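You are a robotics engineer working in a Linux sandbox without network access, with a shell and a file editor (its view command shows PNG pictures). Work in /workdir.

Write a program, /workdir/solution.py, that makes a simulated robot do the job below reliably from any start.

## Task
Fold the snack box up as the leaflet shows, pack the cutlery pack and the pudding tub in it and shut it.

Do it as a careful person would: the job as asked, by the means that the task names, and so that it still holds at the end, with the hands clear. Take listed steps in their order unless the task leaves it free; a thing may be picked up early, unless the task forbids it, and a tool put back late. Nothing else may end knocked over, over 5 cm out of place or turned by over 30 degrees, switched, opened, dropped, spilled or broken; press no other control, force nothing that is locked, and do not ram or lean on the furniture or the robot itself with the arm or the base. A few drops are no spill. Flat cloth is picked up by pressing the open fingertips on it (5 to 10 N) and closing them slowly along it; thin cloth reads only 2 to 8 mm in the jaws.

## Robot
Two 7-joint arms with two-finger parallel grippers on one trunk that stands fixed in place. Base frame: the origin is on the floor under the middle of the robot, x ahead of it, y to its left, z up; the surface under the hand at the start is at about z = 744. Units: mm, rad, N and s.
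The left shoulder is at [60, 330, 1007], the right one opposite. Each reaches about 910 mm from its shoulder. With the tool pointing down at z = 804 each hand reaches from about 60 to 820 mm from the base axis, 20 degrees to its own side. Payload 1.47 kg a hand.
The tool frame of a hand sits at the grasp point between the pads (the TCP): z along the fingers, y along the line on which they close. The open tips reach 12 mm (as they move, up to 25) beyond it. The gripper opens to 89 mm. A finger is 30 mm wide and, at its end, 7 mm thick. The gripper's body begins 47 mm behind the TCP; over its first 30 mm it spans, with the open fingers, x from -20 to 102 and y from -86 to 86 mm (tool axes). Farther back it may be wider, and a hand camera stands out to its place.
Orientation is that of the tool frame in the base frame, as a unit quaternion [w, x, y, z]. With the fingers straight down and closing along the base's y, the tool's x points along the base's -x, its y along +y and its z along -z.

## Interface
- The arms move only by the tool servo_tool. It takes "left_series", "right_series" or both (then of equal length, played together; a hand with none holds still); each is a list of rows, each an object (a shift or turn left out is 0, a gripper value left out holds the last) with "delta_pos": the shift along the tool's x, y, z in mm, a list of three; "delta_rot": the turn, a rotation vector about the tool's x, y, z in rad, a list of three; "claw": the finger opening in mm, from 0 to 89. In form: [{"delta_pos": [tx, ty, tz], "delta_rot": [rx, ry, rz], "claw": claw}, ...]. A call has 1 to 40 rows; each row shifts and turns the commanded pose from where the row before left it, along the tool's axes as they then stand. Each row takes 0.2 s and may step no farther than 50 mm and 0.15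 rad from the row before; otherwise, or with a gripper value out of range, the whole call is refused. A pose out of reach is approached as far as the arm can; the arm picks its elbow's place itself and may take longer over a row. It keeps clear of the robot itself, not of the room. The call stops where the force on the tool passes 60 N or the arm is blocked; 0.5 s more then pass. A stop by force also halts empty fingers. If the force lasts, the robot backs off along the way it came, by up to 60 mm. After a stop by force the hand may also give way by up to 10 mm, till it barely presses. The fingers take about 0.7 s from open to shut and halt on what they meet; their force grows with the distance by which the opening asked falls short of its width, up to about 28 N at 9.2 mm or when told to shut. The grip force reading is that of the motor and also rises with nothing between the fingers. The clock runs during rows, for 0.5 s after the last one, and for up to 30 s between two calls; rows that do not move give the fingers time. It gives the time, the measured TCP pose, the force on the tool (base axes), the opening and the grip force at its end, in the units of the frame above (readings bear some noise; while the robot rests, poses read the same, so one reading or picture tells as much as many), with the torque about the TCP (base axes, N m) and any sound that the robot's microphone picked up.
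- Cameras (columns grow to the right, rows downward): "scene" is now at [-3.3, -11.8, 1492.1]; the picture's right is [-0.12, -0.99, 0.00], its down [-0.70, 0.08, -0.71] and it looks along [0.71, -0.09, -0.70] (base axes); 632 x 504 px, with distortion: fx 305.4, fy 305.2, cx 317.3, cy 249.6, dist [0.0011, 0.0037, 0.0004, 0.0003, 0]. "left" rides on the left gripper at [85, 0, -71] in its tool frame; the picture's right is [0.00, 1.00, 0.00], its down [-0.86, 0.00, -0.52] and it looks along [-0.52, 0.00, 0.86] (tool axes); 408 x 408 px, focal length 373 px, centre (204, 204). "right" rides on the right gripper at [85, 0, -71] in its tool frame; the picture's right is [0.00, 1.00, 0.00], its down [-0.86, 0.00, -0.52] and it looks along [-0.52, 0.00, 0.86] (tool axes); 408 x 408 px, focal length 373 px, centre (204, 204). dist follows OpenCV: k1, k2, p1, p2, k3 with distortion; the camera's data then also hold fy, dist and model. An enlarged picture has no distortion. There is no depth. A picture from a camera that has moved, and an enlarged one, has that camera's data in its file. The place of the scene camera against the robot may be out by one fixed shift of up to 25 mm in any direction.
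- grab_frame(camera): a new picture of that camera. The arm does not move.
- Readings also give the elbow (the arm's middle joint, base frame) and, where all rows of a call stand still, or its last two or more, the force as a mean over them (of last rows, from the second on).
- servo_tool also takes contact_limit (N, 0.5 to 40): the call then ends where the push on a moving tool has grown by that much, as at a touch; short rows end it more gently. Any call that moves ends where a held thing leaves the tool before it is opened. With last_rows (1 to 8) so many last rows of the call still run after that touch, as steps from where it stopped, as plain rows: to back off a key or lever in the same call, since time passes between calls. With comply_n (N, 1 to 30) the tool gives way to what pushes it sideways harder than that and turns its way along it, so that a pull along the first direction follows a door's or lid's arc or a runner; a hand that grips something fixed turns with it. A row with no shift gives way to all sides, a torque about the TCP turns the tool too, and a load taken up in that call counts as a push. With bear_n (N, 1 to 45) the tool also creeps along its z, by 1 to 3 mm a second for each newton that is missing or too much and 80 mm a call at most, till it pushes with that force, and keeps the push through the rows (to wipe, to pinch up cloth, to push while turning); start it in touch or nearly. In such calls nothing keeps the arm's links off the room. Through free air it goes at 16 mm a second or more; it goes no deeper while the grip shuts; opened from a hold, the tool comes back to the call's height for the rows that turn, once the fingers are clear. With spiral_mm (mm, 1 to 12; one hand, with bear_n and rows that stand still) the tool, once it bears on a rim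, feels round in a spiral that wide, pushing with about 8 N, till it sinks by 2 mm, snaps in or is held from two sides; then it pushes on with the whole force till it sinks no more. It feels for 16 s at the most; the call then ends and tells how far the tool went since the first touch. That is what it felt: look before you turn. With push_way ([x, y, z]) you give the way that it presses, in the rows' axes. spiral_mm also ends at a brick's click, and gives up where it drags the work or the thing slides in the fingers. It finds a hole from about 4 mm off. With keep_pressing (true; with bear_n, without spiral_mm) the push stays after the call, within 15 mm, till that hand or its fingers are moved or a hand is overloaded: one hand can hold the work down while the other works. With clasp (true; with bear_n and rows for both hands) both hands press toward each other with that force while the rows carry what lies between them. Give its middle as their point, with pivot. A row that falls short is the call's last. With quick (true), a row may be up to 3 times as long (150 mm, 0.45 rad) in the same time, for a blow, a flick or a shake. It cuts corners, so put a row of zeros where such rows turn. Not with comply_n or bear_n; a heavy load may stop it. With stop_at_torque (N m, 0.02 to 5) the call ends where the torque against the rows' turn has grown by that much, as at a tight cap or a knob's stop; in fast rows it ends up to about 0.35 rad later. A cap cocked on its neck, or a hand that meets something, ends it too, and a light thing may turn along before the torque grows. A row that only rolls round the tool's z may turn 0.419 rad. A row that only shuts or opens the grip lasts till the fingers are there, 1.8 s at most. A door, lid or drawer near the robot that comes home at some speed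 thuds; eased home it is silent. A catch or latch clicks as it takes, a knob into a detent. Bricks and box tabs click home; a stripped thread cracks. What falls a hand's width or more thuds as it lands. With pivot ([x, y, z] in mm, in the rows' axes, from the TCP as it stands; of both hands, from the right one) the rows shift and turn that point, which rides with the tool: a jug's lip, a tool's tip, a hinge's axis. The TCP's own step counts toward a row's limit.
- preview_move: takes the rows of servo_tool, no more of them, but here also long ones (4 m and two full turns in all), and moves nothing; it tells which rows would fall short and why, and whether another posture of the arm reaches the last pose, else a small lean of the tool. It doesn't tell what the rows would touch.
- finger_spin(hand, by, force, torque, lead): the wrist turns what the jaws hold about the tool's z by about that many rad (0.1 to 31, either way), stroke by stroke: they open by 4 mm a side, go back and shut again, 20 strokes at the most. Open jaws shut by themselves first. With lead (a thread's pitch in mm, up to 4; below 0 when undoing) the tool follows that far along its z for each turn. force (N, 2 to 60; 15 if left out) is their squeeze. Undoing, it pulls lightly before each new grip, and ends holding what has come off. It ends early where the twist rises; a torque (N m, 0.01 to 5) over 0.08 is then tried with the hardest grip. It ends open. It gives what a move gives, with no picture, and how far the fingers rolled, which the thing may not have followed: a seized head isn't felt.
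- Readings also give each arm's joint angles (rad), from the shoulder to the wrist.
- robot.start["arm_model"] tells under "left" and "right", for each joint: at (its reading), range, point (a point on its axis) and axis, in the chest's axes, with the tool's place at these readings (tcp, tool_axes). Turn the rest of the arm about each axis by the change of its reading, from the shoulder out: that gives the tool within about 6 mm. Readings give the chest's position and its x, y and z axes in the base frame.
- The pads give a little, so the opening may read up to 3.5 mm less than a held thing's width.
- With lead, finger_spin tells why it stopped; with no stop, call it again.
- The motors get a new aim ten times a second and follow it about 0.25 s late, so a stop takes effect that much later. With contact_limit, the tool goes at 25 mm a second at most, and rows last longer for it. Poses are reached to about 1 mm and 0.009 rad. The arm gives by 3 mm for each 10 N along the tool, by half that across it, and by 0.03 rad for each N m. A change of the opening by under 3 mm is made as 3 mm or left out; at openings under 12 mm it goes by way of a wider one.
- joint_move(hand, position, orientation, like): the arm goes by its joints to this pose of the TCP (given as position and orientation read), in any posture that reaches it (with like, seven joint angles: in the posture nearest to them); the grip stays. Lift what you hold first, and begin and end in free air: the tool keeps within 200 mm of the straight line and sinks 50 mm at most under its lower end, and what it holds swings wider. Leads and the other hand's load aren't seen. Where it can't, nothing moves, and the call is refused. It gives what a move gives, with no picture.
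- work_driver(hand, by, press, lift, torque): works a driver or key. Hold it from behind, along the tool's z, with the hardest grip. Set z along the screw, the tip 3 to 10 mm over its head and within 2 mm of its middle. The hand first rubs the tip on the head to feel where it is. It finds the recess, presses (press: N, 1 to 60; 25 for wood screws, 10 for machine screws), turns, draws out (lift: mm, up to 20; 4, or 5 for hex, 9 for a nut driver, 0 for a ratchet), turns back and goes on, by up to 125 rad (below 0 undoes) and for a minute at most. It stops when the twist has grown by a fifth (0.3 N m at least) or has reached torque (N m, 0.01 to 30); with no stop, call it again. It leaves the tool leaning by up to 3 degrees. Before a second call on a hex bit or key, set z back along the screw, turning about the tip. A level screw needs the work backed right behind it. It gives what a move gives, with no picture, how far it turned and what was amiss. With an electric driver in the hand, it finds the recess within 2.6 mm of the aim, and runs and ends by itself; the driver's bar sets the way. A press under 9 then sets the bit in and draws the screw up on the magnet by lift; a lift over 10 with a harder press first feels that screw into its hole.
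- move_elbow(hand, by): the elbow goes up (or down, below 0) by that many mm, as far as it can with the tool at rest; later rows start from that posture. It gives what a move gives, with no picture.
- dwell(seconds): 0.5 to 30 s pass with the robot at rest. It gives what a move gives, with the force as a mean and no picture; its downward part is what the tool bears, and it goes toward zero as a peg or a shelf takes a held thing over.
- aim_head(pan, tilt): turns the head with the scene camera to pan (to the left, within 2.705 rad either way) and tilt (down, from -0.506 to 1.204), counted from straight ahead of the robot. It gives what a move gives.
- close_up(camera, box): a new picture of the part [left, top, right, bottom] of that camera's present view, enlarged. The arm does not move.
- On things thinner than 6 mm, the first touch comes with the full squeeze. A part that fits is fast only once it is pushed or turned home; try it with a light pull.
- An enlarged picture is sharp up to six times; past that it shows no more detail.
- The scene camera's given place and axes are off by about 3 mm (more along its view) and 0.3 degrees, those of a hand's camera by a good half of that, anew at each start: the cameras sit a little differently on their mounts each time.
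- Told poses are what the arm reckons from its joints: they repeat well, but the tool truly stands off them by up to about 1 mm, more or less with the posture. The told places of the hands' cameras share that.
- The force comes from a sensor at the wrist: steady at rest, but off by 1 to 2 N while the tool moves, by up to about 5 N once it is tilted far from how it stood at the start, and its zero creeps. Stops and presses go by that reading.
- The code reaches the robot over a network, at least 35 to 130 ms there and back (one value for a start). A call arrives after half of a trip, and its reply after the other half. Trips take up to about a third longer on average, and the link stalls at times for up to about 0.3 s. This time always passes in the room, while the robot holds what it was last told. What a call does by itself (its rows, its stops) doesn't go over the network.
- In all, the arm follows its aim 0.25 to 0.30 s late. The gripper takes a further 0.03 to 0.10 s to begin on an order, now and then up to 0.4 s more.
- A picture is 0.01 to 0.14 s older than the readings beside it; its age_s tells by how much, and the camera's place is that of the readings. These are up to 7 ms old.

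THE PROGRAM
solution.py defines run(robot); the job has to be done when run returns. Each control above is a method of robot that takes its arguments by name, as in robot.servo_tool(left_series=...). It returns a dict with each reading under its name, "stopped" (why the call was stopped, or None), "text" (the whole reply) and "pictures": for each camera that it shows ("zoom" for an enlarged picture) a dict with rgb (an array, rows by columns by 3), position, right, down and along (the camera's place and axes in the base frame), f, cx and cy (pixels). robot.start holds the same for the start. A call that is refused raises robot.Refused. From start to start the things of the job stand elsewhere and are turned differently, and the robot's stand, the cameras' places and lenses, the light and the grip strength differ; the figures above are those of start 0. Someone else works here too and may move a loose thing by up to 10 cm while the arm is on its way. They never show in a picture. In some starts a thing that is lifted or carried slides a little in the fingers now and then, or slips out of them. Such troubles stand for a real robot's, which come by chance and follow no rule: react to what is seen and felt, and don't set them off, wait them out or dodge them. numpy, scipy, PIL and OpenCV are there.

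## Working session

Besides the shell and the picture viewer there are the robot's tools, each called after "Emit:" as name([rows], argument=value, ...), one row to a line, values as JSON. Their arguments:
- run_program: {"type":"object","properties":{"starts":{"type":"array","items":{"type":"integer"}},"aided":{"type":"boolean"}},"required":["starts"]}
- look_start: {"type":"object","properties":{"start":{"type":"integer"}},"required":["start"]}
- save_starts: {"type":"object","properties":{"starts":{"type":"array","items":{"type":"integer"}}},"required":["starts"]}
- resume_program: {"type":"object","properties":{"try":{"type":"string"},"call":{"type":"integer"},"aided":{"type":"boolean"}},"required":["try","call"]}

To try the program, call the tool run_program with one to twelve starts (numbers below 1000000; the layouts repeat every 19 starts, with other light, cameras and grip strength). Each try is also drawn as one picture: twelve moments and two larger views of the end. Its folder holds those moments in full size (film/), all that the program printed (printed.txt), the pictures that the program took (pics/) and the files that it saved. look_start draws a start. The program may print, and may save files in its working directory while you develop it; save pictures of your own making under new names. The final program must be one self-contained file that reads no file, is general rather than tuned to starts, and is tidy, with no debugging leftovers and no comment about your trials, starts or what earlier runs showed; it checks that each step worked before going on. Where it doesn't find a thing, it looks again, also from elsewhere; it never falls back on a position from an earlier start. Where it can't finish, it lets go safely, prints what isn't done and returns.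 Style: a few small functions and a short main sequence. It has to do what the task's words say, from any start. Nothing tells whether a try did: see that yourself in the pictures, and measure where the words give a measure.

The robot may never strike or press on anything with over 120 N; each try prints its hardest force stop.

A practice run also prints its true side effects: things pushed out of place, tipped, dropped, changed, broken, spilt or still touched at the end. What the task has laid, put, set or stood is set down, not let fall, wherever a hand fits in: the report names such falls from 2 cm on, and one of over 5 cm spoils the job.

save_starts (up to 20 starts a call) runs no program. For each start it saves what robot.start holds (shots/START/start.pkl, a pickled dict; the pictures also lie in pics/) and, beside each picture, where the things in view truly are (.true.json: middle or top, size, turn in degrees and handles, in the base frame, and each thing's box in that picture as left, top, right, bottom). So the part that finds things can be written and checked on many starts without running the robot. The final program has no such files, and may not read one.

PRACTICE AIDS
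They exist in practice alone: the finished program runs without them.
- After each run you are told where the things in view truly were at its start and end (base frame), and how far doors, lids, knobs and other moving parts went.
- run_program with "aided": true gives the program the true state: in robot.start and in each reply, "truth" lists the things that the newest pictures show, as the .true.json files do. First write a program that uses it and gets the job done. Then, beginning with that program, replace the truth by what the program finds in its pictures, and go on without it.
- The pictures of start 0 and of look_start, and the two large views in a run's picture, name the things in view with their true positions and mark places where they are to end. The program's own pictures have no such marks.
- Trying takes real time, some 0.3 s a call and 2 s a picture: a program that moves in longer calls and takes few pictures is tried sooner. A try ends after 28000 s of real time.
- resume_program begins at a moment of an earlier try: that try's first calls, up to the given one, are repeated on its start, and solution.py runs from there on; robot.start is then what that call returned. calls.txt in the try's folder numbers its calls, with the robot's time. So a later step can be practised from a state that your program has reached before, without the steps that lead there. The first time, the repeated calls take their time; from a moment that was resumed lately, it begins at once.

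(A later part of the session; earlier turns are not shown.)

```bash
cd /workdir && ls && wc -l src/*.py && cat src/a_geometry.py src/c_rig.py
```

```text
att.py
build.sh
col.py
crit.txt
dev.py
dev_survey.py
fake.py
fitc.py
fmap.pkl
fmap.py
goals.txt
kin.py
l.sh
lay.pkl
lay.py
ld.py
lg.sh
lib0.py
lib1.py
lib1_good.py
lib1_old.py
log.txt
m.png
m0.png
m1.png
main.py
mk.sh
mont.py
need.py
p.py
pics
pr.sh
rect.py
routes.pkl
runs
shots
solution.py
src
start0
sub.py
t1.py
t10.py
t2.py
t3.py
t4.py
t5.py
t6.py
t7.py
t8.py
t9.py
top.py
  161 src/a_geometry.py
  148 src/b_vision.py
  164 src/c_rig.py
   93 src/d_eyes.py
  203 src/e_placing.py
  222 src/f_tray.py
   99 src/g_packing.py
  106 src/h_lid.py
   48 src/i_main.py
 1244 total
"""Folds the snack box, packs the cutlery pack and the pudding tub, and shuts the lid.

Lengths are in mm and angles in degrees. The box frame has its origin on the table under the
middle of the base panel, u to the right, v toward the lid and z up. Hand poses are written for
the right hand (side +1) and are mirrored in u for the left hand (side -1).
"""
import itertools
import math
import re
from collections import namedtuple
from contextlib import suppress

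import cv2
import numpy as np
from scipy.ndimage import map_coordinates
from scipy.spatial.transform import Rotation

RIGHT, LEFT = 1, -1
SIDES = (RIGHT, LEFT)
NAME = {RIGHT: "right", LEFT: "left"}
X, Y, Z = np.eye(3)


class Setback(Exception):
    """A step did not work out; it may be tried again."""


def require(condition, complaint):
    if not condition:
        raise Setback(complaint)


# ---------------------------------------------------------------- geometry

Pose = namedtuple("Pose", "p R claw")


def vec(*values):
    return np.array(values, float)


def unit(v):
    return v / np.linalg.norm(v)


def sin(angle):
    return math.sin(math.radians(angle))


def cos(angle):
    return math.cos(math.radians(angle))


def bearing(v):
    return math.degrees(math.atan2(v[1], v[0]))


def wrap(angle, period=360):
    return (angle + period / 2) % period - period / 2


def rot(axis, angle):
    return cv2.Rodrigues(axis * math.radians(angle))[0]


def turn_between(a, b):
    return Rotation.from_matrix(a.T @ b).as_rotvec()


def upright(camera):
    """Tool axes with the fingers straight down and the hand camera on that bearing."""
    return rot(Z, camera) * vec(1, -1, -1)


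def tip_at(point, out=0, front=0, camera=180, claw=0, spot=(0, 0)):
    """The pose that puts a spot (tool x, y) of the fingertips at a point, the hand leaning out and to the front."""
    R = rot(X, front) @ rot(Y, out) @ upright(camera)
    length = math.sqrt(55 ** 2 - (claw / 2 - 9) ** 2) - 29.8
    return Pose(vec(*point) - R @ vec(*spot, length), R, claw)


def turned(pose, pivot, axis, angle):
    Q, pivot = rot(axis, angle), vec(*pivot)
    return Pose(pivot + Q @ (pose.p - pivot), Q @ pose.R, pose.claw)


def shifted(pose, u=0, v=0, z=0, claw=None):
    return Pose(pose.p + vec(u, v, z), pose.R, pose.claw if claw is None else claw)


def drawn_back(pose, distance, claw=None):
    return shifted(pose, *(-distance * pose.R[:, 2]), claw=claw)


# ---------------------------------------------------------------- the blank

Panel = namedtuple("Panel", "parent hinge axis outline")
CREASE, SIDE_CREASE, EAR_CREASE = 58.5, 100.85, 98.5
WALL, LID, CARD = 62.2, 114.3, 1.5


def make_panels():
    """The panels of the flat blank, parents first, keyed by name or by (name, side).

    The base and the back wall each turn up from the table about the crease between them.
    """
    def flat(points):
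        return np.array([(u, v, CARD / 2) for u, v in points])

    def middle(parent, v, half):
        return Panel(parent, vec(0, v, CARD / 2), np.sign(v) * X, flat(half + [(-a, b) for a, b in half[::-1]]))

    panels = {
        "base": middle(None, CREASE, [(SIDE_CREASE, -CREASE), (SIDE_CREASE, CREASE)])._replace(axis=-X),
        "front": middle("base", -CREASE, [(98.5, -CREASE), (98.5, -120.3)]),
        "back": middle(None, CREASE, [(98.5, CREASE), (98.5, 120.7)]),
        "lid": middle("back", 120.7, [(93, 120.7), (93, 235)]),
        "flap": middle("lid", 235, [(88.5, 235), (88.5, 276), (81, 288), (70, 292.3)]),
    }
    ear = [(EAR_CREASE, 120.3), (130, 116.5), (153, 103.5), (153, 63), (EAR_CREASE, 61)]
    for side in SIDES:
        for name, parent, outline in (
                ("front ear", "front", [(u, -v) for u, v in ear]),
                ("back ear", "back", ear),
                ("outer", "base", [(SIDE_CREASE, -59), (162.9, -59), (162.9, 59), (SIDE_CREASE, 59)]),
                ("top", ("outer", side), [(162.9, -56.5), (167.7, -56.5), (167.7, 56.5), (162.9, 56.5)]),
                ("inner", ("top", side), [(167.7, -56.5), (229, -53.5), (229, 53.5), (167.7, 56.5)]),
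                ("wing", "lid", [(93, 123), (108.5, 125.5), (120.5, 134), (146.7, 171.5), (146.7, 211.5), (93, 231)])):
            points = flat([(side * u, v) for u, v in outline])
            panels[name, side] = Panel(parent, points[0], -side * Y, points)
    return panels


PANELS = make_panels()
PLACE = ("x", "y", "yaw")


def flat_blank(x, y, z, yaw):
    """A state of the box: its place on the table, its apparent size and the angle of every crease."""
    return {"x": x, "y": y, "z": z, "yaw": yaw, "size": 1.0, **dict.fromkeys(PANELS, 0.0)}


def place_of(box):
    return vec(box["x"], box["y"], wrap(box["yaw"] + 90) - 90)


def box_frame(box):
    return vec(box["x"], box["y"], box["z"]), rot(Z, box["yaw"])


def outlines(box):
    """The outline of every panel in the base frame."""
    origin, R = box_frame(box)
    frames, result = {None: (origin, R * box["size"])}, {}
    for key, panel in PANELS.items():
        origin, R = frames[panel.parent]
        Q = R @ rot(panel.axis, max(box[key], 0))
        frames[key] = origin + (R - Q) @ panel.hinge, Q
        result[key] = frames[key][0] + panel.outline @ Q.T
    return result


# ---------------------------------------------------------------- moving

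SHOULDER = {side: vec(60, -330 * side, 1007) for side in SIDES}
WRIST = 225
PARK = tip_at((290, -40, 200), out=15, camera=90, claw=30)


def lean_and_roll(R, side):
    """Splits tool axes into a lean and a camera bearing that never crosses the wrist's end stop."""
    axis = np.cross(-Z, R[:, 2])
    size = np.linalg.norm(axis)
    lean = axis * math.degrees(math.atan2(size, -R[2, 2])) / max(size, 1e-9)
    return vec(*lean[:2], 35 * side + wrap(bearing(rot(lean, -1) @ R[:, 0]) - 35 * side))


def between(side, start, goal, step, turn):
    """Evenly spaced poses from start to goal, at most step mm and turn degrees apart."""
    a, b = lean_and_roll(start.R, side), lean_and_roll(goal.R, side)
    swing = np.linalg.norm((b - a)[:2]) + abs(b[2] - a[2])
    count = math.ceil(max(np.linalg.norm(goal.p - start.p) / step, swing / turn, 1))
    for share in np.arange(1, count + 1) / count:
        *lean, roll = a + (b - a) * share
        yield Pose(start.p + (goal.p - start.p) * share, rot(vec(*lean, 0), 1) @ upright(roll), goal.claw)


def servo_row(start, goal):
    return {"delta_pos": (start.R.T @ (goal.p - start.p)).tolist(),
            "delta_rot": turn_between(start.R, goal.R).tolist(), "claw": float(goal.claw)}


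class Arms:
    """Both arms. Poses and forces are given in the box frame, mirrored for the left hand."""

    def __init__(self, robot, frame):
        self.robot, self.frame, self.readings, self.clicks = robot, frame, robot.start, 0
        self.aim = {side: self.measured(side) for side in SIDES}

    def call(self, tool, **arguments):
        self.readings = getattr(self.robot, tool)(**arguments)
        self.clicks += str(self.readings.get("heard")).count("click")
        return self.readings["stopped"]

    def reading(self, side, name):
        return self.readings[f"{NAME[side]}_{name}"]

    def measured(self, side):
        R = Rotation.from_quat(np.roll(self.reading(side, "orientation"), -1)).as_matrix()
        return Pose(vec(*self.reading(side, "position")), R, np.clip(self.reading(side, "gripper_width"), 0, 89))

    def to_base(self, side, pose):
        axes = self.frame[1] * vec(side, 1, 1)
        return Pose(self.frame[0] + axes @ pose.p, axes @ pose.R * vec(1, side, 1), pose.claw)

    def to_box(self, side, pose):
        axes = (self.frame[1] * vec(side, 1, 1)).T
        return Pose(axes @ (pose.p - self.frame[0]), axes @ pose.R * vec(1, side, 1), pose.claw)

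    def pose(self, side):
        return self.to_box(side, self.measured(side))

    def force(self, side):
        return vec(*self.reading(side, "wrist_force")) @ self.frame[1] * vec(side, 1, 1)

    def upper_arm(self, side):
        """Points that enclose the arm from the shoulder to the elbow."""
        corners = vec(*itertools.product((-100, 100), repeat=3))
        return np.vstack([SHOULDER[side] + corners, self.reading(side, "elbow") + corners])

    def play(self, series, **options):
        """Plays equally long lists of base-frame poses; tells whether a touch ended them."""
        while all(series.values()):
            rows = {f"{NAME[side]}_series": list(map(servo_row, [self.aim[side], *poses], poses[:40]))
                    for side, poses in series.items()}
            stopped = self.call("servo_tool", **rows, **options)
            if stopped:
                self.aim = {side: self.measured(side) for side in SIDES}
                return stopped
            self.aim.update({side: poses[:40][-1] for side, poses in series.items()})
            series = {side: poses[40:] for side, poses in series.items()}
        for side in series:
            if np.linalg.norm(self.measured(side).p - self.aim[side].p) > 25:
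                self.aim[side] = self.measured(side)
                return f"the {NAME[side]} hand fell short"
        return None

    def waypoints(self, side, goals, step, turn):
        return [pose for a, b in zip([self.aim[side], *goals], goals) for pose in between(side, a, b, step, turn)]

    def move(self, side, *path, step=40, turn=8):
        """Moves one hand through the poses, and goes on after card has sprung off its fingers."""
        goals, other = [self.to_base(side, pose) for pose in path], self.aim[-side]
        for _ in range(3):
            goals = self.waypoints(side, goals, step, turn)
            stopped = self.play({side: goals})
            if not stopped:
                return
            if "left the tool" not in stopped:
                break
            self.play({-side: [other]})
            goals = goals[int(re.search(r"\d+|$", stopped).group() or 1) - 1:]
        raise Setback(stopped)

    def approach(self, side, *path):
        """Moves through free air and takes out the error that is left at the end."""
        self.move(side, *path, path[-1])
        self.aim[side] = self.measured(side)

    def grip(self, side, claw):
        self.play({side: [self.aim[side]._replace(claw=claw)]})
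        return self.reading(side, "gripper_width")

    def wait(self, seconds):
        self.call("dwell", seconds=seconds)

    def parking(self, side):
        """A pose beside the box, not so near the robot that the elbow would stick out behind."""
        pose = self.to_base(side, PARK)
        return self.to_box(side, shifted(pose, max(0, 410 - pose.p[0])))

    def park(self, side, *path):
        self.move(side, *path, self.parking(side))
        self.take_posture(side, self.aim[side])

    def take_posture(self, side, goal):
        """Goes to a base-frame pose by the joints, and ends with the elbow up."""
        ahead = bearing(drawn_back(goal, WRIST).p - SHOULDER[side])
        like = np.radians([side * ahead, 10, 0, 120, 0, 50, side * (ahead - lean_and_roll(goal.R, side)[2])])
        stopped = self.call("joint_move", hand=NAME[side], position=goal.p.tolist(), like=like.tolist(),
                            orientation=np.roll(Rotation.from_matrix(goal.R).as_quat(), 1).tolist())
        self.aim[side] = self.measured(side)
        require(not stopped, stopped)

    def feel_way(self, side, *path, step=4):
        """Moves slowly through the poses; tells whether the hand met something on the way."""
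        return self.play({side: self.waypoints(side, [self.to_base(side, pose) for pose in path], step, 2)}, contact_limit=5)

    def press(self, side, pose, force, done=lambda: False):
        """Lowers the fingertips onto a pose until they bear straight down with about that force."""
        self.approach(side, shifted(pose, u=15, z=60), shifted(pose, z=14))
        zero, offset = self.force(side), vec(0, 0, 3)
        while self.pose(side).p[2] > pose.p[2] - 8 and offset[2] > -35:
            self.move(side, shifted(pose, *offset), step=4)
            error = self.force(side) - zero - force * Z
            if error[2] > -0.15 * force or done():
                return
            offset += np.clip(0.5 * error, -4, 4)
        raise Setback("there was nothing to press on")

    def lift_off(self, side):
        self.move(side, shifted(self.pose(side), z=12, claw=0), step=6)
        self.park(side, shifted(self.pose(side), u=30, z=100, claw=0))

    def let_go(self):
        """Frees both hands from whatever they touch and parks them, as far as the arms can."""
        self.aim = {side: self.measured(side) for side in SIDES}
        for side in SIDES:
            with suppress(Setback, self.robot.Refused):
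                self.grip(side, min(self.aim[side].claw + 14, 89))
                self.move(side, drawn_back(self.pose(side), 70), step=10)
        for side in SIDES:
            with suppress(Setback, self.robot.Refused):
                self.park(side, shifted(self.pose(side), z=max(0, PARK.p[2] - self.pose(side).p[2])))
```

```bash
cd /workdir && cat src/g_packing.py src/i_main.py
```

```text
# ---------------------------------------------------------------- packing

Thing = namedtuple("Thing", "name mark mark_size mark_gaps height width berth way_in way_out")
PACK = Thing("cutlery pack", blue_lettering, (8, 121), 16, 17, 32, berth=((0, -11, 10), 0),
             way_in=((-15, 85), (0, 60), (0, 0)), way_out=((0, 60), (-15, 110)))
TUB = Thing("pudding tub", orange_lid, (55, 55), 2, 36, 54, berth=((0, -4, 14), -90),
            way_in=((-20, 80), (-13, 60), (-13, 2), (3, 2), (0, 0)), way_out=((-13, 50), (-43, 120)))
BOARD = 8


def search_table(arms, eyes, thing):
    """Goes over the table in enlarged pictures, again with the hands elsewhere if they hide the thing."""
    for raised in (False, True):
        for side in SIDES:
            high = arms.to_base(side, shifted(arms.parking(side), u=-100, v=-30, z=120))
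            arms.take_posture(side, high if raised else ASIDE[side])
        for u, v in itertools.product((-350, -550, -150, 300), (130, -70, 330)):
            found = eyes.spot(thing, arms.frame[0] + arms.frame[1] @ vec(u, v, 0), 190, BOARD + thing.height)
            if found:
                return found
    raise Setback(f"the {thing.name} is not in view")


def grip_on(arms, side, thing, top, direction):
    """The pose that grips a thing low down and across its width, and how far the hand leans along the thing."""
    to_shoulder = (SHOULDER[side] - top)[:2]
    lean, skew = lean_to_reach(np.linalg.norm(to_shoulder)), wrap(direction - bearing(to_shoulder), 180)
    pitch, roll, point = lean * cos(skew), lean * sin(skew), top - 11.5 * Z
    if thing is TUB:
        pitch, roll, point, skew = 28, 0, top - vec(4, 0, 24), 0
    pose = turned(tip_at(point, pitch, roll, claw=thing.width), top, Z, bearing(to_shoulder) + skew)
    return arms.to_box(side, pose), pitch


def beside_box(pose):
    return shifted(pose, u=max(0, 290 - pose.p[0]))


def pick_up(arms, eyes, thing):
    found = search_table(arms, eyes, thing)
    side = RIGHT if (found[0] - arms.frame[0]) @ arms.frame[1][:, 0] > 0 else LEFT
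    grip, pitch = grip_on(arms, side, thing, *found)
    wide = thing.width + 32
    arms.park(side)
    arms.approach(side, beside_box(shifted(grip, z=170, claw=wide)), shifted(grip, z=170, claw=wide))
    found = find_mark(eyes.picture(NAME[side]), eyes.palette, thing, found[0][2])
    require(found, f"the {thing.name} is not under the hand")
    grip, pitch = grip_on(arms, side, thing, *found)
    arms.approach(side, shifted(grip, z=thing.height + 8, claw=wide))
    require(not arms.feel_way(side, shifted(grip, claw=wide)), f"a finger landed on the {thing.name}")
    require(abs(arms.grip(side, thing.width - 4.5) - thing.width) < 3, f"the {thing.name} is not in the jaws")
    return side, grip, pitch


def place_in_box(arms, eyes, thing):
    """Where a thing lies in the tray (u, v), or None."""
    found = eyes.spot(thing, arms.frame[0], 130, CARD + thing.height)
    if found:
        u, v, _ = (found[0] - arms.frame[0]) @ arms.frame[1]
        if abs(u) < 85 and abs(v) < 52:
            return u, v
    return None


def pack(arms, eyes, thing):
    if place_in_box(arms, eyes, thing):
        return
    side, grip, pitch = pick_up(arms, eyes, thing)
    point, heading = thing.berth
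    berth = turned(tip_at(point, pitch, claw=thing.width), point, Z, heading)
    tight, free = thing.width - 4.5, thing.width * 1.27
    way_in = [shifted(berth, v=v, z=z, claw=tight) for v, z in thing.way_in]
    lifted = shifted(grip, z=45, claw=tight)
    arms.move(side, lifted, step=15)
    arms.move(side, beside_box(lifted), shifted(way_in[0], u=270, v=-30, z=-10), shifted(way_in[0], u=200, v=-20), way_in[0], step=25)
    arms.feel_way(side, *way_in[1:])
    require(abs(arms.pose(side).claw - thing.width) < 3, f"the {thing.name} slipped out")
    require(arms.pose(side).p[2] < berth.p[2] + 8, f"the {thing.name} is caught on the way in")
    arms.grip(side, free)
    way_out = [shifted(berth, v=v, z=z, claw=free) for v, z in thing.way_out]
    arms.move(side, *way_out, shifted(way_out[-1], u=270, v=-20), step=25)
    for side in SIDES:
        arms.park(side)
    eyes.look()
    require(place_in_box(arms, eyes, thing), f"the {thing.name} is not seen in the box")


def make_room(arms, eyes):
    """Pushes the cutlery pack to the back wall, so that the tub fits in front of it."""
    path = [tip_at((0, v, 12), front=lean) for v, lean in ((-39, 0), (-10, 0), (14, 11))]
    arms.approach(RIGHT, shifted(path[0], u=200, z=130), shifted(path[0], z=110), shifted(path[0], z=60))
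    require(not arms.feel_way(RIGHT, path[0]), "there is no gap in front of the cutlery pack")
    arms.feel_way(RIGHT, *path[1:])
    arms.park(RIGHT, path[1], shifted(path[1], z=110), shifted(path[0], u=200, z=130))
    eyes.look()
    place = place_in_box(arms, eyes, PACK)
    require(place and place[1] > 28, "the cutlery pack is not at the back")


# ---------------------------------------------------------------- the job

STEPS = (
    ("find the blank", survey),
    ("find the table's height", feel_table),
    ("slide the blank to the table's edge", slide_to_edge),
    ("raise the front wall", fold_front_wall),
    ("slide the blank within easy reach", tow),
    ("break the back crease", start_back_wall),
    ("raise the back wall", fold_back_wall),
    ("turn the left ears in", raise_side, LEFT),
    ("turn the right ears in", raise_side, RIGHT),
    ("lock the right wall", roll_side, RIGHT),
    ("lock the left wall", roll_side, LEFT),
    ("pack the cutlery pack", pack, PACK),
    ("make room for the tub", make_room),
    ("pack the pudding tub", pack, TUB),
    ("fold the tuck flap", fold_flap),
    ("fold the right wing", fold_wing, RIGHT),
    ("fold the left wing", fold_wing, LEFT),
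    ("shut the lid", shut_lid),
)


def attempt(arms, eyes, name, step, *details):
    """Tries a step up to three times, letting go and looking again after each setback."""
    for earlier in range(3):
        try:
            if earlier and eyes.box:
                eyes.look()
            step(arms, eyes, *details)
            return True
        except (Setback, arms.robot.Refused) as setback:
            print(f"Trying to {name}: {setback}.")
            arms.let_go()
    return False


def run(robot):
    arms = Arms(robot, AHEAD)
    eyes = Eyes(robot, arms)
    for index, step in enumerate(STEPS):
        if not attempt(arms, eyes, *step):
            print("Not done:", ", ".join(name for name, *_ in STEPS[index:]))
            return
    print("The snack box is folded, packed and shut.")
```

```bash
cd /workdir && cat src/b_vision.py src/d_eyes.py
```

```text
# ---------------------------------------------------------------- seeing

CELL = 5
GRID = np.stack(np.mgrid[0:1100:CELL, -1000:700:CELL], -1).astype(float)


def filled(shape, point_sets):
    mask = np.zeros(shape, np.uint8)
    for points in point_sets:
        cv2.fillConvexPoly(mask, cv2.convexHull(np.round(points * 16).astype(np.int32)), 1, shift=4)
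    return mask


def floor_plan(solids, corner=GRID[0, 0], shape=GRID.shape[:2]):
    return filled(shape, ((points[:, :2] - corner)[:, ::-1] / CELL for points in solids))


class View:
    """A picture with its camera."""

    def __init__(self, picture):
        self.rgb = cv2.GaussianBlur(np.asarray(picture["rgb"], np.float32), (0, 0), 1)
        self.position = vec(*picture["position"])
        self.axes = vec(picture["right"], picture["down"], picture["along"])
        self.focal, self.centre = picture["f"], vec(picture["cx"], picture["cy"]) - 0.5

    def project(self, points):
        local = (points - self.position) @ self.axes.T
        return local[..., :2] / np.maximum(local[..., 2:], 20) * self.focal + self.centre

    def on_level(self, pixels, z):
        rays = (pixels - self.centre) / self.focal @ self.axes[:2] + self.axes[2]
        return self.position + rays * (z - self.position[2]) / rays[..., 2:]

    def from_above(self, image, z, grid=GRID):
        pixels = self.project(np.dstack([grid, np.full(grid.shape[:2], z)]))
        return cv2.remap(image, pixels.astype(np.float32), None, cv2.INTER_LINEAR)

    def cover(self, solids):
        return filled(self.rgb.shape[:2], map(self.project, solids))


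class Palette:
    """How white things, the table and the card look to one camera, learnt from a picture of the flat blank."""

    def __init__(self, view, region):
        pixels = view.rgb[region]
        level = np.percentile(pixels.sum(1), 75) / 3
        self.white, self.floor = np.ones(3), 0.04 * level
        tints = self.tint(pixels[pixels.sum(1) > level])
        self.tints = vec((0, 0), (-0.35, -0.12), (0.15, -0.3))
        for _ in range(8):
            kind = ((tints[:, None] - self.tints) ** 2).sum(2).argmin(1)
            for k in np.unique(kind):
                self.tints[k] = np.median(tints[kind == k], 0)
        self.white = np.exp(np.insert(self.tints[0], 1, 0))
        self.tints -= self.tints[0].copy()

    def tint(self, rgb):
        log = np.log(rgb / self.white + self.floor)
        return log[..., ::2] - log[..., 1:2]

    def evidence(self, view):
        """+1 on card, -1 on the table and about 0 on anything grey, such as the arms."""
        distance = ((self.tint(view.rgb)[..., None, :] - self.tints) ** 2).sum(-1)
        weight = np.exp((distance.min(-1, keepdims=True) - distance) / 0.02)
        return (weight @ vec(-0.05, -1, 1) / weight.sum(-1)).astype(np.float32)


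def climb(score, state, steps, halvings=7):
    """Maximises a score by trying each entry of the state up and down, in ever smaller steps."""
    best = score(state)
    for level in range(halvings):
        for _ in range(8):
            before = best
            for key, sign in itertools.product(steps, (1, -1)):
                trial = {**state, key: state[key] + sign * steps[key] / 2 ** level}
                value = score(trial)
                if value > best:
                    state, best = trial, value
            if best == before:
                break
    return state


def overlap(box, view, evidence):
    mask = view.cover(outlines(box).values())
    return cv2.mean(evidence, mask)[0] * cv2.countNonZero(mask)


def find_blank(view, evidence, z):
    """Searches the whole table for the flat blank."""
    plan, found = view.from_above(evidence, z), []
    for yaw in range(-270, 90, 6):
        stencil = floor_plan(outlines(flat_blank(0, 0, 0, yaw)).values(), -70 * CELL, (141, 141))
        match = cv2.filter2D(plan, -1, stencil.astype(np.float32), borderType=cv2.BORDER_CONSTANT)
        found.append((match.max(), *GRID.reshape(-1, 2)[match.argmax()], yaw))
    _, x, y, yaw = max(found)
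    return flat_blank(x, y, z, yaw)



def opened(mask, size):
    return cv2.morphologyEx(mask.astype(np.uint8), cv2.MORPH_OPEN, np.ones((size, size), np.uint8))


def blobs(mask, least):
    count, labels, stats, _ = cv2.connectedComponentsWithStats(mask.astype(np.uint8))
    return [labels == k for k in range(1, count) if stats[k, cv2.CC_STAT_AREA] >= least]


def table_outline(view, evidence, z):
    parts = blobs(opened(evidence < -0.55, 5), 1500)
    require(parts, "the table is not in view")
    points = view.on_level(np.argwhere(np.any(parts, 0))[:, ::-1], z)[:, :2].astype(np.float32)
    return np.insert(cv2.boxPoints(cv2.minAreaRect(points)), 2, z, 1)


def signed_distance(mask):
    """For each cell of GRID, how far it lies inside the mask."""
    inside, outside = (cv2.distanceTransform(part, cv2.DIST_L2, 5) for part in (mask, 1 - mask))
    return CELL * np.clip(np.where(mask, inside - 0.5, 0.5 - outside), -100, 100)


def blue_lettering(view, palette, kernel):
    paper = palette.tint(cv2.morphologyEx(view.rgb, cv2.MORPH_CLOSE, kernel))
    red, blue = np.moveaxis(palette.tint(view.rgb) - paper, -1, 0)
    return opened((blue > 0.09) & (blue - red > 0.16) & (np.abs(paper).max(-1) < 0.27), 2)


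def orange_lid(view, palette, kernel):
    return opened(palette.tint(view.rgb)[..., 0] > palette.tints[2, 0] + 0.27, 3)


def find_mark(view, palette, thing, z):
    """The middle and the bearing of the mark on top of a thing, or None."""
    def square(size):
        return np.ones((1 + 2 * int(size / 2 * view.focal / (view.position[2] - z)),) * 2, np.uint8)

    mask, best = thing.mark(view, palette, square(9)), (9, None)
    for blob in blobs(cv2.dilate(mask, square(thing.mark_gaps)), 100):
        points = view.on_level(np.argwhere(blob * mask)[:, ::-1], z)[:, :2]
        middle, size, angle = cv2.minAreaRect(points.astype(np.float32))
        misfit = np.abs(np.sort(size) - thing.mark_size).max()
        if misfit < best[0]:
            best = misfit, (vec(*middle, z), angle + 90 * (size[0] < size[1]))
    return best[1]


ROUGH_TABLE_Z = 744
WORKSPACE = vec(*((x, y, ROUGH_TABLE_Z) for x, y in ((400, -700), (850, -700), (850, 200), (400, 200))))


class Eyes:
    """Keeps track of the table, and of the place and the creases of the box."""

    def __init__(self, robot, arms):
        self.robot, self.arms = robot, arms
        self.box, self.bias, self.loose = None, dict.fromkeys((*PLACE, "z"), 0), []

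    def picture(self, camera):
        return View(self.robot.grab_frame(camera=camera)["pictures"][camera])

    def close_up(self, points):
        pixels, size = self.scene.project(points), vec(*self.scene.rgb.shape[1::-1])
        corners = [*np.clip(pixels.min(0) - 12, 0, size - 40), *np.clip(pixels.max(0) + 12, 40, size)]
        return View(self.robot.close_up(camera="scene", box=list(map(int, corners)))["pictures"]["zoom"])

    def survey(self, z):
        """Finds the table and the flat blank; tells whether the blank was in plain view."""
        view = self.scene = self.picture("scene")
        self.palette = Palette(view, view.cover([WORKSPACE]) > 0)
        evidence = self.palette.evidence(view)
        self.table = table_outline(view, evidence, z)
        evidence *= view.cover([self.table])
        self.box = self.fit(find_blank(view, evidence, z), view, evidence)
        self.map_table()
        return cv2.mean(evidence, view.cover(outlines(self.box).values()))[0] > 0.5

    def map_table(self):
        """Maps how far each spot of the table is from its edge and from things other than the box."""
        view = self.picture("scene")
        evidence, in_table = self.palette.evidence(view), view.cover([self.table])
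        box = view.cover(outlines(self.biased(self.box, 1)).values())
        clutter = (evidence > 0.3) & ~cv2.dilate(box, None, iterations=3)
        self.backdrop = cv2.erode(in_table & ~clutter, None, iterations=2)
        taken = in_table & (evidence > -0.5) & ~(box & (evidence > 0.1)) & ~view.cover(map(self.arms.upper_arm, SIDES))
        self.depth = signed_distance(floor_plan([self.table]))
        self.room = -signed_distance(opened(view.from_above(taken, self.table[0, 2]), 5))

    def fit(self, box, view, evidence, creases=(), **steps):
        smooth = cv2.GaussianBlur(evidence, (0, 0), 2)

        def score(state):
            return overlap(state, view, smooth)

        for crease in creases:
            box = max(({**box, crease: angle} for angle in range(0, 111, 10)), key=score)
        return climb(score, box, {"x": 16, "y": 16, "yaw": 6, **steps, **dict.fromkeys(self.loose, 12)})

    def scene_evidence(self):
        flat = {**self.box, **dict.fromkeys(PANELS, 0)}
        view = self.close_up(np.vstack([*outlines(flat).values(), *outlines(self.box).values()]))
        pixels = np.dstack(np.indices(view.rgb.shape[:2])[::-1])
        backdrop = self.scene.from_above(self.backdrop, 0, view.on_level(pixels, 0)[..., :2])
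        return view, self.palette.evidence(view) * backdrop

    def hand_evidence(self, side):
        view = self.picture(NAME[side])
        card = view.rgb[view.cover(outlines(self.box).values()) > 0]
        view.rgb /= np.exp(np.insert(np.median(self.palette.tint(card), 0) - self.palette.tints[2], 1, 0))
        return view, self.palette.evidence(view)

    def biased(self, box, sign):
        return {key: value + sign * self.bias.get(key, 0) for key, value in box.items()}

    def glance(self, *creases):
        return self.biased(self.fit(self.biased(self.box, 1), *self.scene_evidence(), creases), -1)

    def look(self, *creases):
        """Measures the box anew with the scene camera, searching widely for the creases just folded."""
        self.loose += [crease for crease in creases if crease not in self.loose]
        for _ in range(3):
            before, self.box = self.box, self.glance(*creases)
            if np.abs(place_of(self.box) - place_of(before)).max() < 30:
                break
        self.arms.frame = box_frame(self.box)
        return self.box

    def settle(self, angle, *creases):
        """Notes creases whose angle is known, so that they are no longer fitted."""
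        self.box.update(dict.fromkeys(creases, angle))
        self.loose = [crease for crease in self.loose if crease not in creases]

    def spot(self, thing, around, reach, height):
        """Looks for a thing whose top is that high over the table in one part of the scene."""
        shift = vec(self.bias["x"], self.bias["y"], self.bias["z"])
        view = self.close_up(around + shift + reach * vec(X, Y, -X, -Y))
        found = find_mark(view, self.palette, thing, self.box["z"] + height + shift[2])
        return found and (found[0] - shift, found[1])
```

```bash
cd /workdir && cat src/e_placing.py
```

```text
# ---------------------------------------------------------------- laying the blank out

AHEAD = box_frame(flat_blank(400, -165, ROUGH_TABLE_Z, -90))
ASIDE = {RIGHT: tip_at((200, -560, 1000), out=20, front=5, camera=0, claw=30),
         LEFT: tip_at((275, 205, 870), out=20, front=-5, camera=0, claw=30)}
RIM = np.vstack([np.linspace(a, b, 6) for panel in PANELS.values()
                 for a, b in zip(panel.outline, np.roll(panel.outline, 1, 0))])
NOTCHES = [vec((165, right), (-165, left)) for right, left in itertools.product((70, -70), repeat=2)]


def clear_view(arms):
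    for side in SIDES:
        arms.take_posture(side, ASIDE[side])


def survey(arms, eyes):
    clear_view(arms)
    for pan in (-0.25, -0.7, 0.2):
        arms.call("aim_head", pan=pan, tilt=0.9)
        if eyes.survey(ROUGH_TABLE_Z):
            return
    raise Setback("the blank is not in view")


def spots(points, places):
    """Points of the box frame for each of many places (x, y, yaw), as complex numbers."""
    return places[:, :2] @ [[1], [1j]] + np.exp(1j * np.radians(places[:, 2:])) * (points[:, :2] @ [1, 1j])


def sample(eyes, plan, points, places):
    """The values of a map of the table under the points, for each place."""
    cells = (spots(points, places + place_of(eyes.bias)) - complex(*GRID[0, 0])) / CELL
    return map_coordinates(plan, [cells.real, cells.imag], order=1, mode="nearest")


def clearance(eyes):
    """How far each point of the blank's rim now is from other things."""
    return sample(eyes, eyes.room, RIM, place_of(eyes.box)[None])[0]


def excess(value):
    return np.maximum(value, 0)


def clash(eyes, rim, places, margin=35):
    """A penalty for lying close to other things or too far over the table's edge."""
    room = sample(eyes, eyes.room, rim, places).min(1)
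    depth = sample(eyes, eyes.depth, PANELS["base"].outline, places).min(1)
    return 3 * excess(8 - room) + excess(margin - room) ** 2 / 60 + 3 * excess(10 - depth)


def distance_to(shoulder, points):
    return np.abs(points - complex(*shoulder[:2]))


def strain(poses, places):
    """A penalty for wrists that would be too far from their shoulders or too near the robot."""
    cost = 0
    for side, pose in poses:
        u, v, z = drawn_back(pose, WRIST).p
        wrist = spots(vec((side * u, v)), places)[:, 0]
        own, other = distance_to(SHOULDER[side], wrist), distance_to(SHOULDER[-side], wrist)
        reach = np.hypot(own, ROUGH_TABLE_Z + z - SHOULDER[side][2])
        cost += sum(excess(value) ** 2 for value in (reach - 685, 215 - own, 240 - other, 165 - wrist.real)) / 60
    return cost


def jut(eyes, places):
    """How far the front wall juts out over the table's edge where it is lifted."""
    return -sample(eyes, eyes.depth, vec((-70, -120)), places)[:, 0]


def at_edge(eyes, places):
    """The cost of places for raising the front wall.

    Parts of the blank that touch another thing are moved as little as possible, as it may ride along.
    """
    poses = (LEFT, at_front_wall(0, 70, 8, 22)), (RIGHT, BASE_HOLD)
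    travel, gaps = np.abs(spots(RIM, places) - spots(RIM, place_of(eyes.box)[None])), clearance(eyes)
    return (0.02 * np.abs(places[:, 1] + 170) + 0.1 * np.abs(places[:, 2] + 98) + (jut(eyes, places) - 30) ** 2 / 20
            + 0.02 * travel.mean(1) + 0.12 * (travel * (gaps < 8)).max(1)
            + strain(poses, places) + clash(eyes, RIM[gaps > 30], places))


def in_reach(eyes, places):
    """The cost of places for all the other folds."""
    poses = [(LEFT, BACK_HOLD), (RIGHT, behind_lid(9)), (RIGHT, behind_lid(80)),
             *itertools.product(SIDES, (ON_WALL, front_grip(8), at_side_wall(50, 48)))]
    depth = sample(eyes, eyes.depth, vec((-100, -CREASE), (100, -CREASE), (-204, 30)), places).min(1)
    return (0.03 * np.linalg.norm(places[:, :2] - (510, -170), axis=1) + 0.3 * np.abs(places[:, 2] + 98)
            + excess(60 - depth) ** 2 / 60 + strain(poses, places) + clash(eyes, RIM, places, 45))


def route(eyes, goal):
    """Closely spaced places that lead the blank to the goal, bent away from other things like an elastic band."""
    start = place_of(eyes.box)
    places = np.linspace(start, goal, 1 + math.ceil(np.abs((goal - start) / (25, 25, 7)).max()))
    swerves = vec(*itertools.product(range(-20, 21, 2), range(-20, 21, 2), [0]))
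    free_rim = RIM[clearance(eyes) > 30]
    for _, k in itertools.product(range(15), range(1, len(places) - 1)):
        options = (places[k - 1] + places[k + 1]) / 2 + swerves
        places[k] = options[(clash(eyes, free_rim, options, 45) + (swerves ** 2).sum(1) / 12).argmin()]
    travel = np.append(0, np.linalg.norm(np.diff(places, axis=0) * (1, 1, 3), axis=1).cumsum())
    marks = np.linspace(0, travel[-1], 2 + int(travel[-1] / 4))
    return np.column_stack([np.interp(marks, travel, column) for column in places.T])


def lean_to_reach(distance):
    return math.degrees(math.asin(np.clip((distance - 695) / 235, 0, 0.7)))


def fingertip_track(side, track, z):
    """Base-frame poses of the closed fingers along a track on the table, leaning toward the shoulder."""
    def pose(point):
        way = SHOULDER[side] - point
        lean = np.interp(np.linalg.norm(way[:2]), (400, 600, 810, 860), (12, 30, 30, 45))
        return turned(tip_at(point, lean, spot=(-15, 0)), point, Z, bearing(way))

    return [pose(vec(point.real, point.imag, z)) for point in track]


def feel_table(arms, eyes):
    arms.frame, track = AHEAD, spots(vec((0, 0)), place_of(eyes.box)[None])[0]
    pose = arms.to_box(RIGHT, *fingertip_track(RIGHT, track, eyes.box["z"] + CARD))
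    arms.approach(RIGHT, shifted(pose, z=130), shifted(pose, z=26))
    require(arms.feel_way(RIGHT, shifted(pose, z=-28), step=1.5), "the table was not felt")
    z = eyes.box["z"] + arms.pose(RIGHT).p[2] - pose.p[2]
    arms.move(RIGHT, shifted(pose, z=140))
    arms.take_posture(RIGHT, ASIDE[RIGHT])
    eyes.survey(z)
    calibrate(arms, eyes)


def choose_notches(eyes, places):
    """A notch in the blank's rim for each hand, from which it can push the blank through the places."""
    def cost(side, notch):
        track, depth = spots(notch, places), sample(eyes, eyes.depth, notch, places)
        own, other = distance_to(SHOULDER[side], track), distance_to(SHOULDER[-side], track)
        moves = np.diff(spots(vec((120 * side, 0)), places)[:, 0]) / np.exp(1j * np.radians(places[1:, 2]))
        return (excess(moves.imag * np.sign(notch[0, 1])).sum() + 2 * excess(own.max() - 790) + excess(350 - own.min())
                + 2 * excess(330 - other.min()) + 10 * excess(15 - depth[0, 0]) + 3 * excess(10 - depth.min())
                + 3 * excess(40 - sample(eyes, eyes.room, notch, places).min()))

    return min(NOTCHES, key=lambda pair: sum(map(cost, SIDES, pair[:, None]))
               + excess(150 - np.diff(spots(pair, places)).imag.min()))


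def drag(arms, eyes, places):
    """Slides the blank through the places, caged between two fingertips that bear on the table."""
    arms.frame, series = AHEAD, {}
    for side, track in zip(SIDES, spots(choose_notches(eyes, places), places).T):
        overrun = track[-1] + vec(4, 7, 10) * np.exp(1j * np.angle(track[-1] - track[-2]))
        poses = fingertip_track(side, np.append(track, overrun), eyes.box["z"])
        arms.take_posture(side, shifted(poses[0], z=140))
        arms.press(side, arms.to_box(side, poses[0]), 11)
        series[side] = [shifted(pose, z=arms.aim[side].p[2] - poses[0].p[2]) for pose in poses]
    stopped = arms.play(series)
    require(not stopped, stopped)
    arms.play({side: [shifted(series[side][-1], z=z) for z in (6, 15, 50, 95, 140)] for side in SIDES})
    clear_view(arms)


def best_place(arms, eyes, cost):
    clear_view(arms)
    eyes.look()
    eyes.map_table()
    places = vec(*itertools.product(range(280, 641, 6), range(-460, 21, 15), range(-120, -69, 5)))
    return places[cost(eyes, places).argmin()]


def slide_to_edge(arms, eyes):
    goal = best_place(arms, eyes, at_edge)
    for _ in range(4):
        here = place_of(eyes.box)
        if 17 < jut(eyes, here[None])[0] < 70 and (np.abs(goal - here) < (40, 40, 10)).all():
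            return get_ready(arms, eyes)
        drag(arms, eyes, route(eyes, goal))
        eyes.box.update(zip(PLACE, goal))
        eyes.look()
    raise Setback("the blank does not follow the fingers")


def get_ready(arms, eyes):
    calibrate(arms, eyes)
    arms.frame = box_frame(eyes.box)
    for side in SIDES:
        arms.take_posture(side, arms.to_base(side, arms.parking(side)))


def calibrate(arms, eyes):
    """Measures the scene camera's error against a hand camera, whose own error cancels between opposite views."""
    arms.frame, fits = box_frame({**eyes.box, "yaw": -90}), []
    for camera in (180, 0):
        arms.approach(RIGHT, tip_at((115 * cos(camera), 30, 250), camera=camera, claw=89))
        fits.append(eyes.fit(eyes.box, *eyes.hand_evidence(RIGHT)))
    arms.take_posture(RIGHT, ASIDE[RIGHT])
    require(np.abs(place_of(fits[0]) - place_of(fits[1])).max() < 15, "the blank moved while it was measured")
    seen = eyes.fit(eyes.biased(eyes.box, 1), *eyes.scene_evidence(), size=0.03)
    seen.update(zip("xyz", eyes.scene.position + (box_frame(seen)[0] - eyes.scene.position) / seen["size"]))
    eyes.box.update({key: (fits[0][key] + fits[1][key]) / 2 for key in PLACE})
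    eyes.bias = {key: seen[key] - eyes.box[key] for key in eyes.bias}
```

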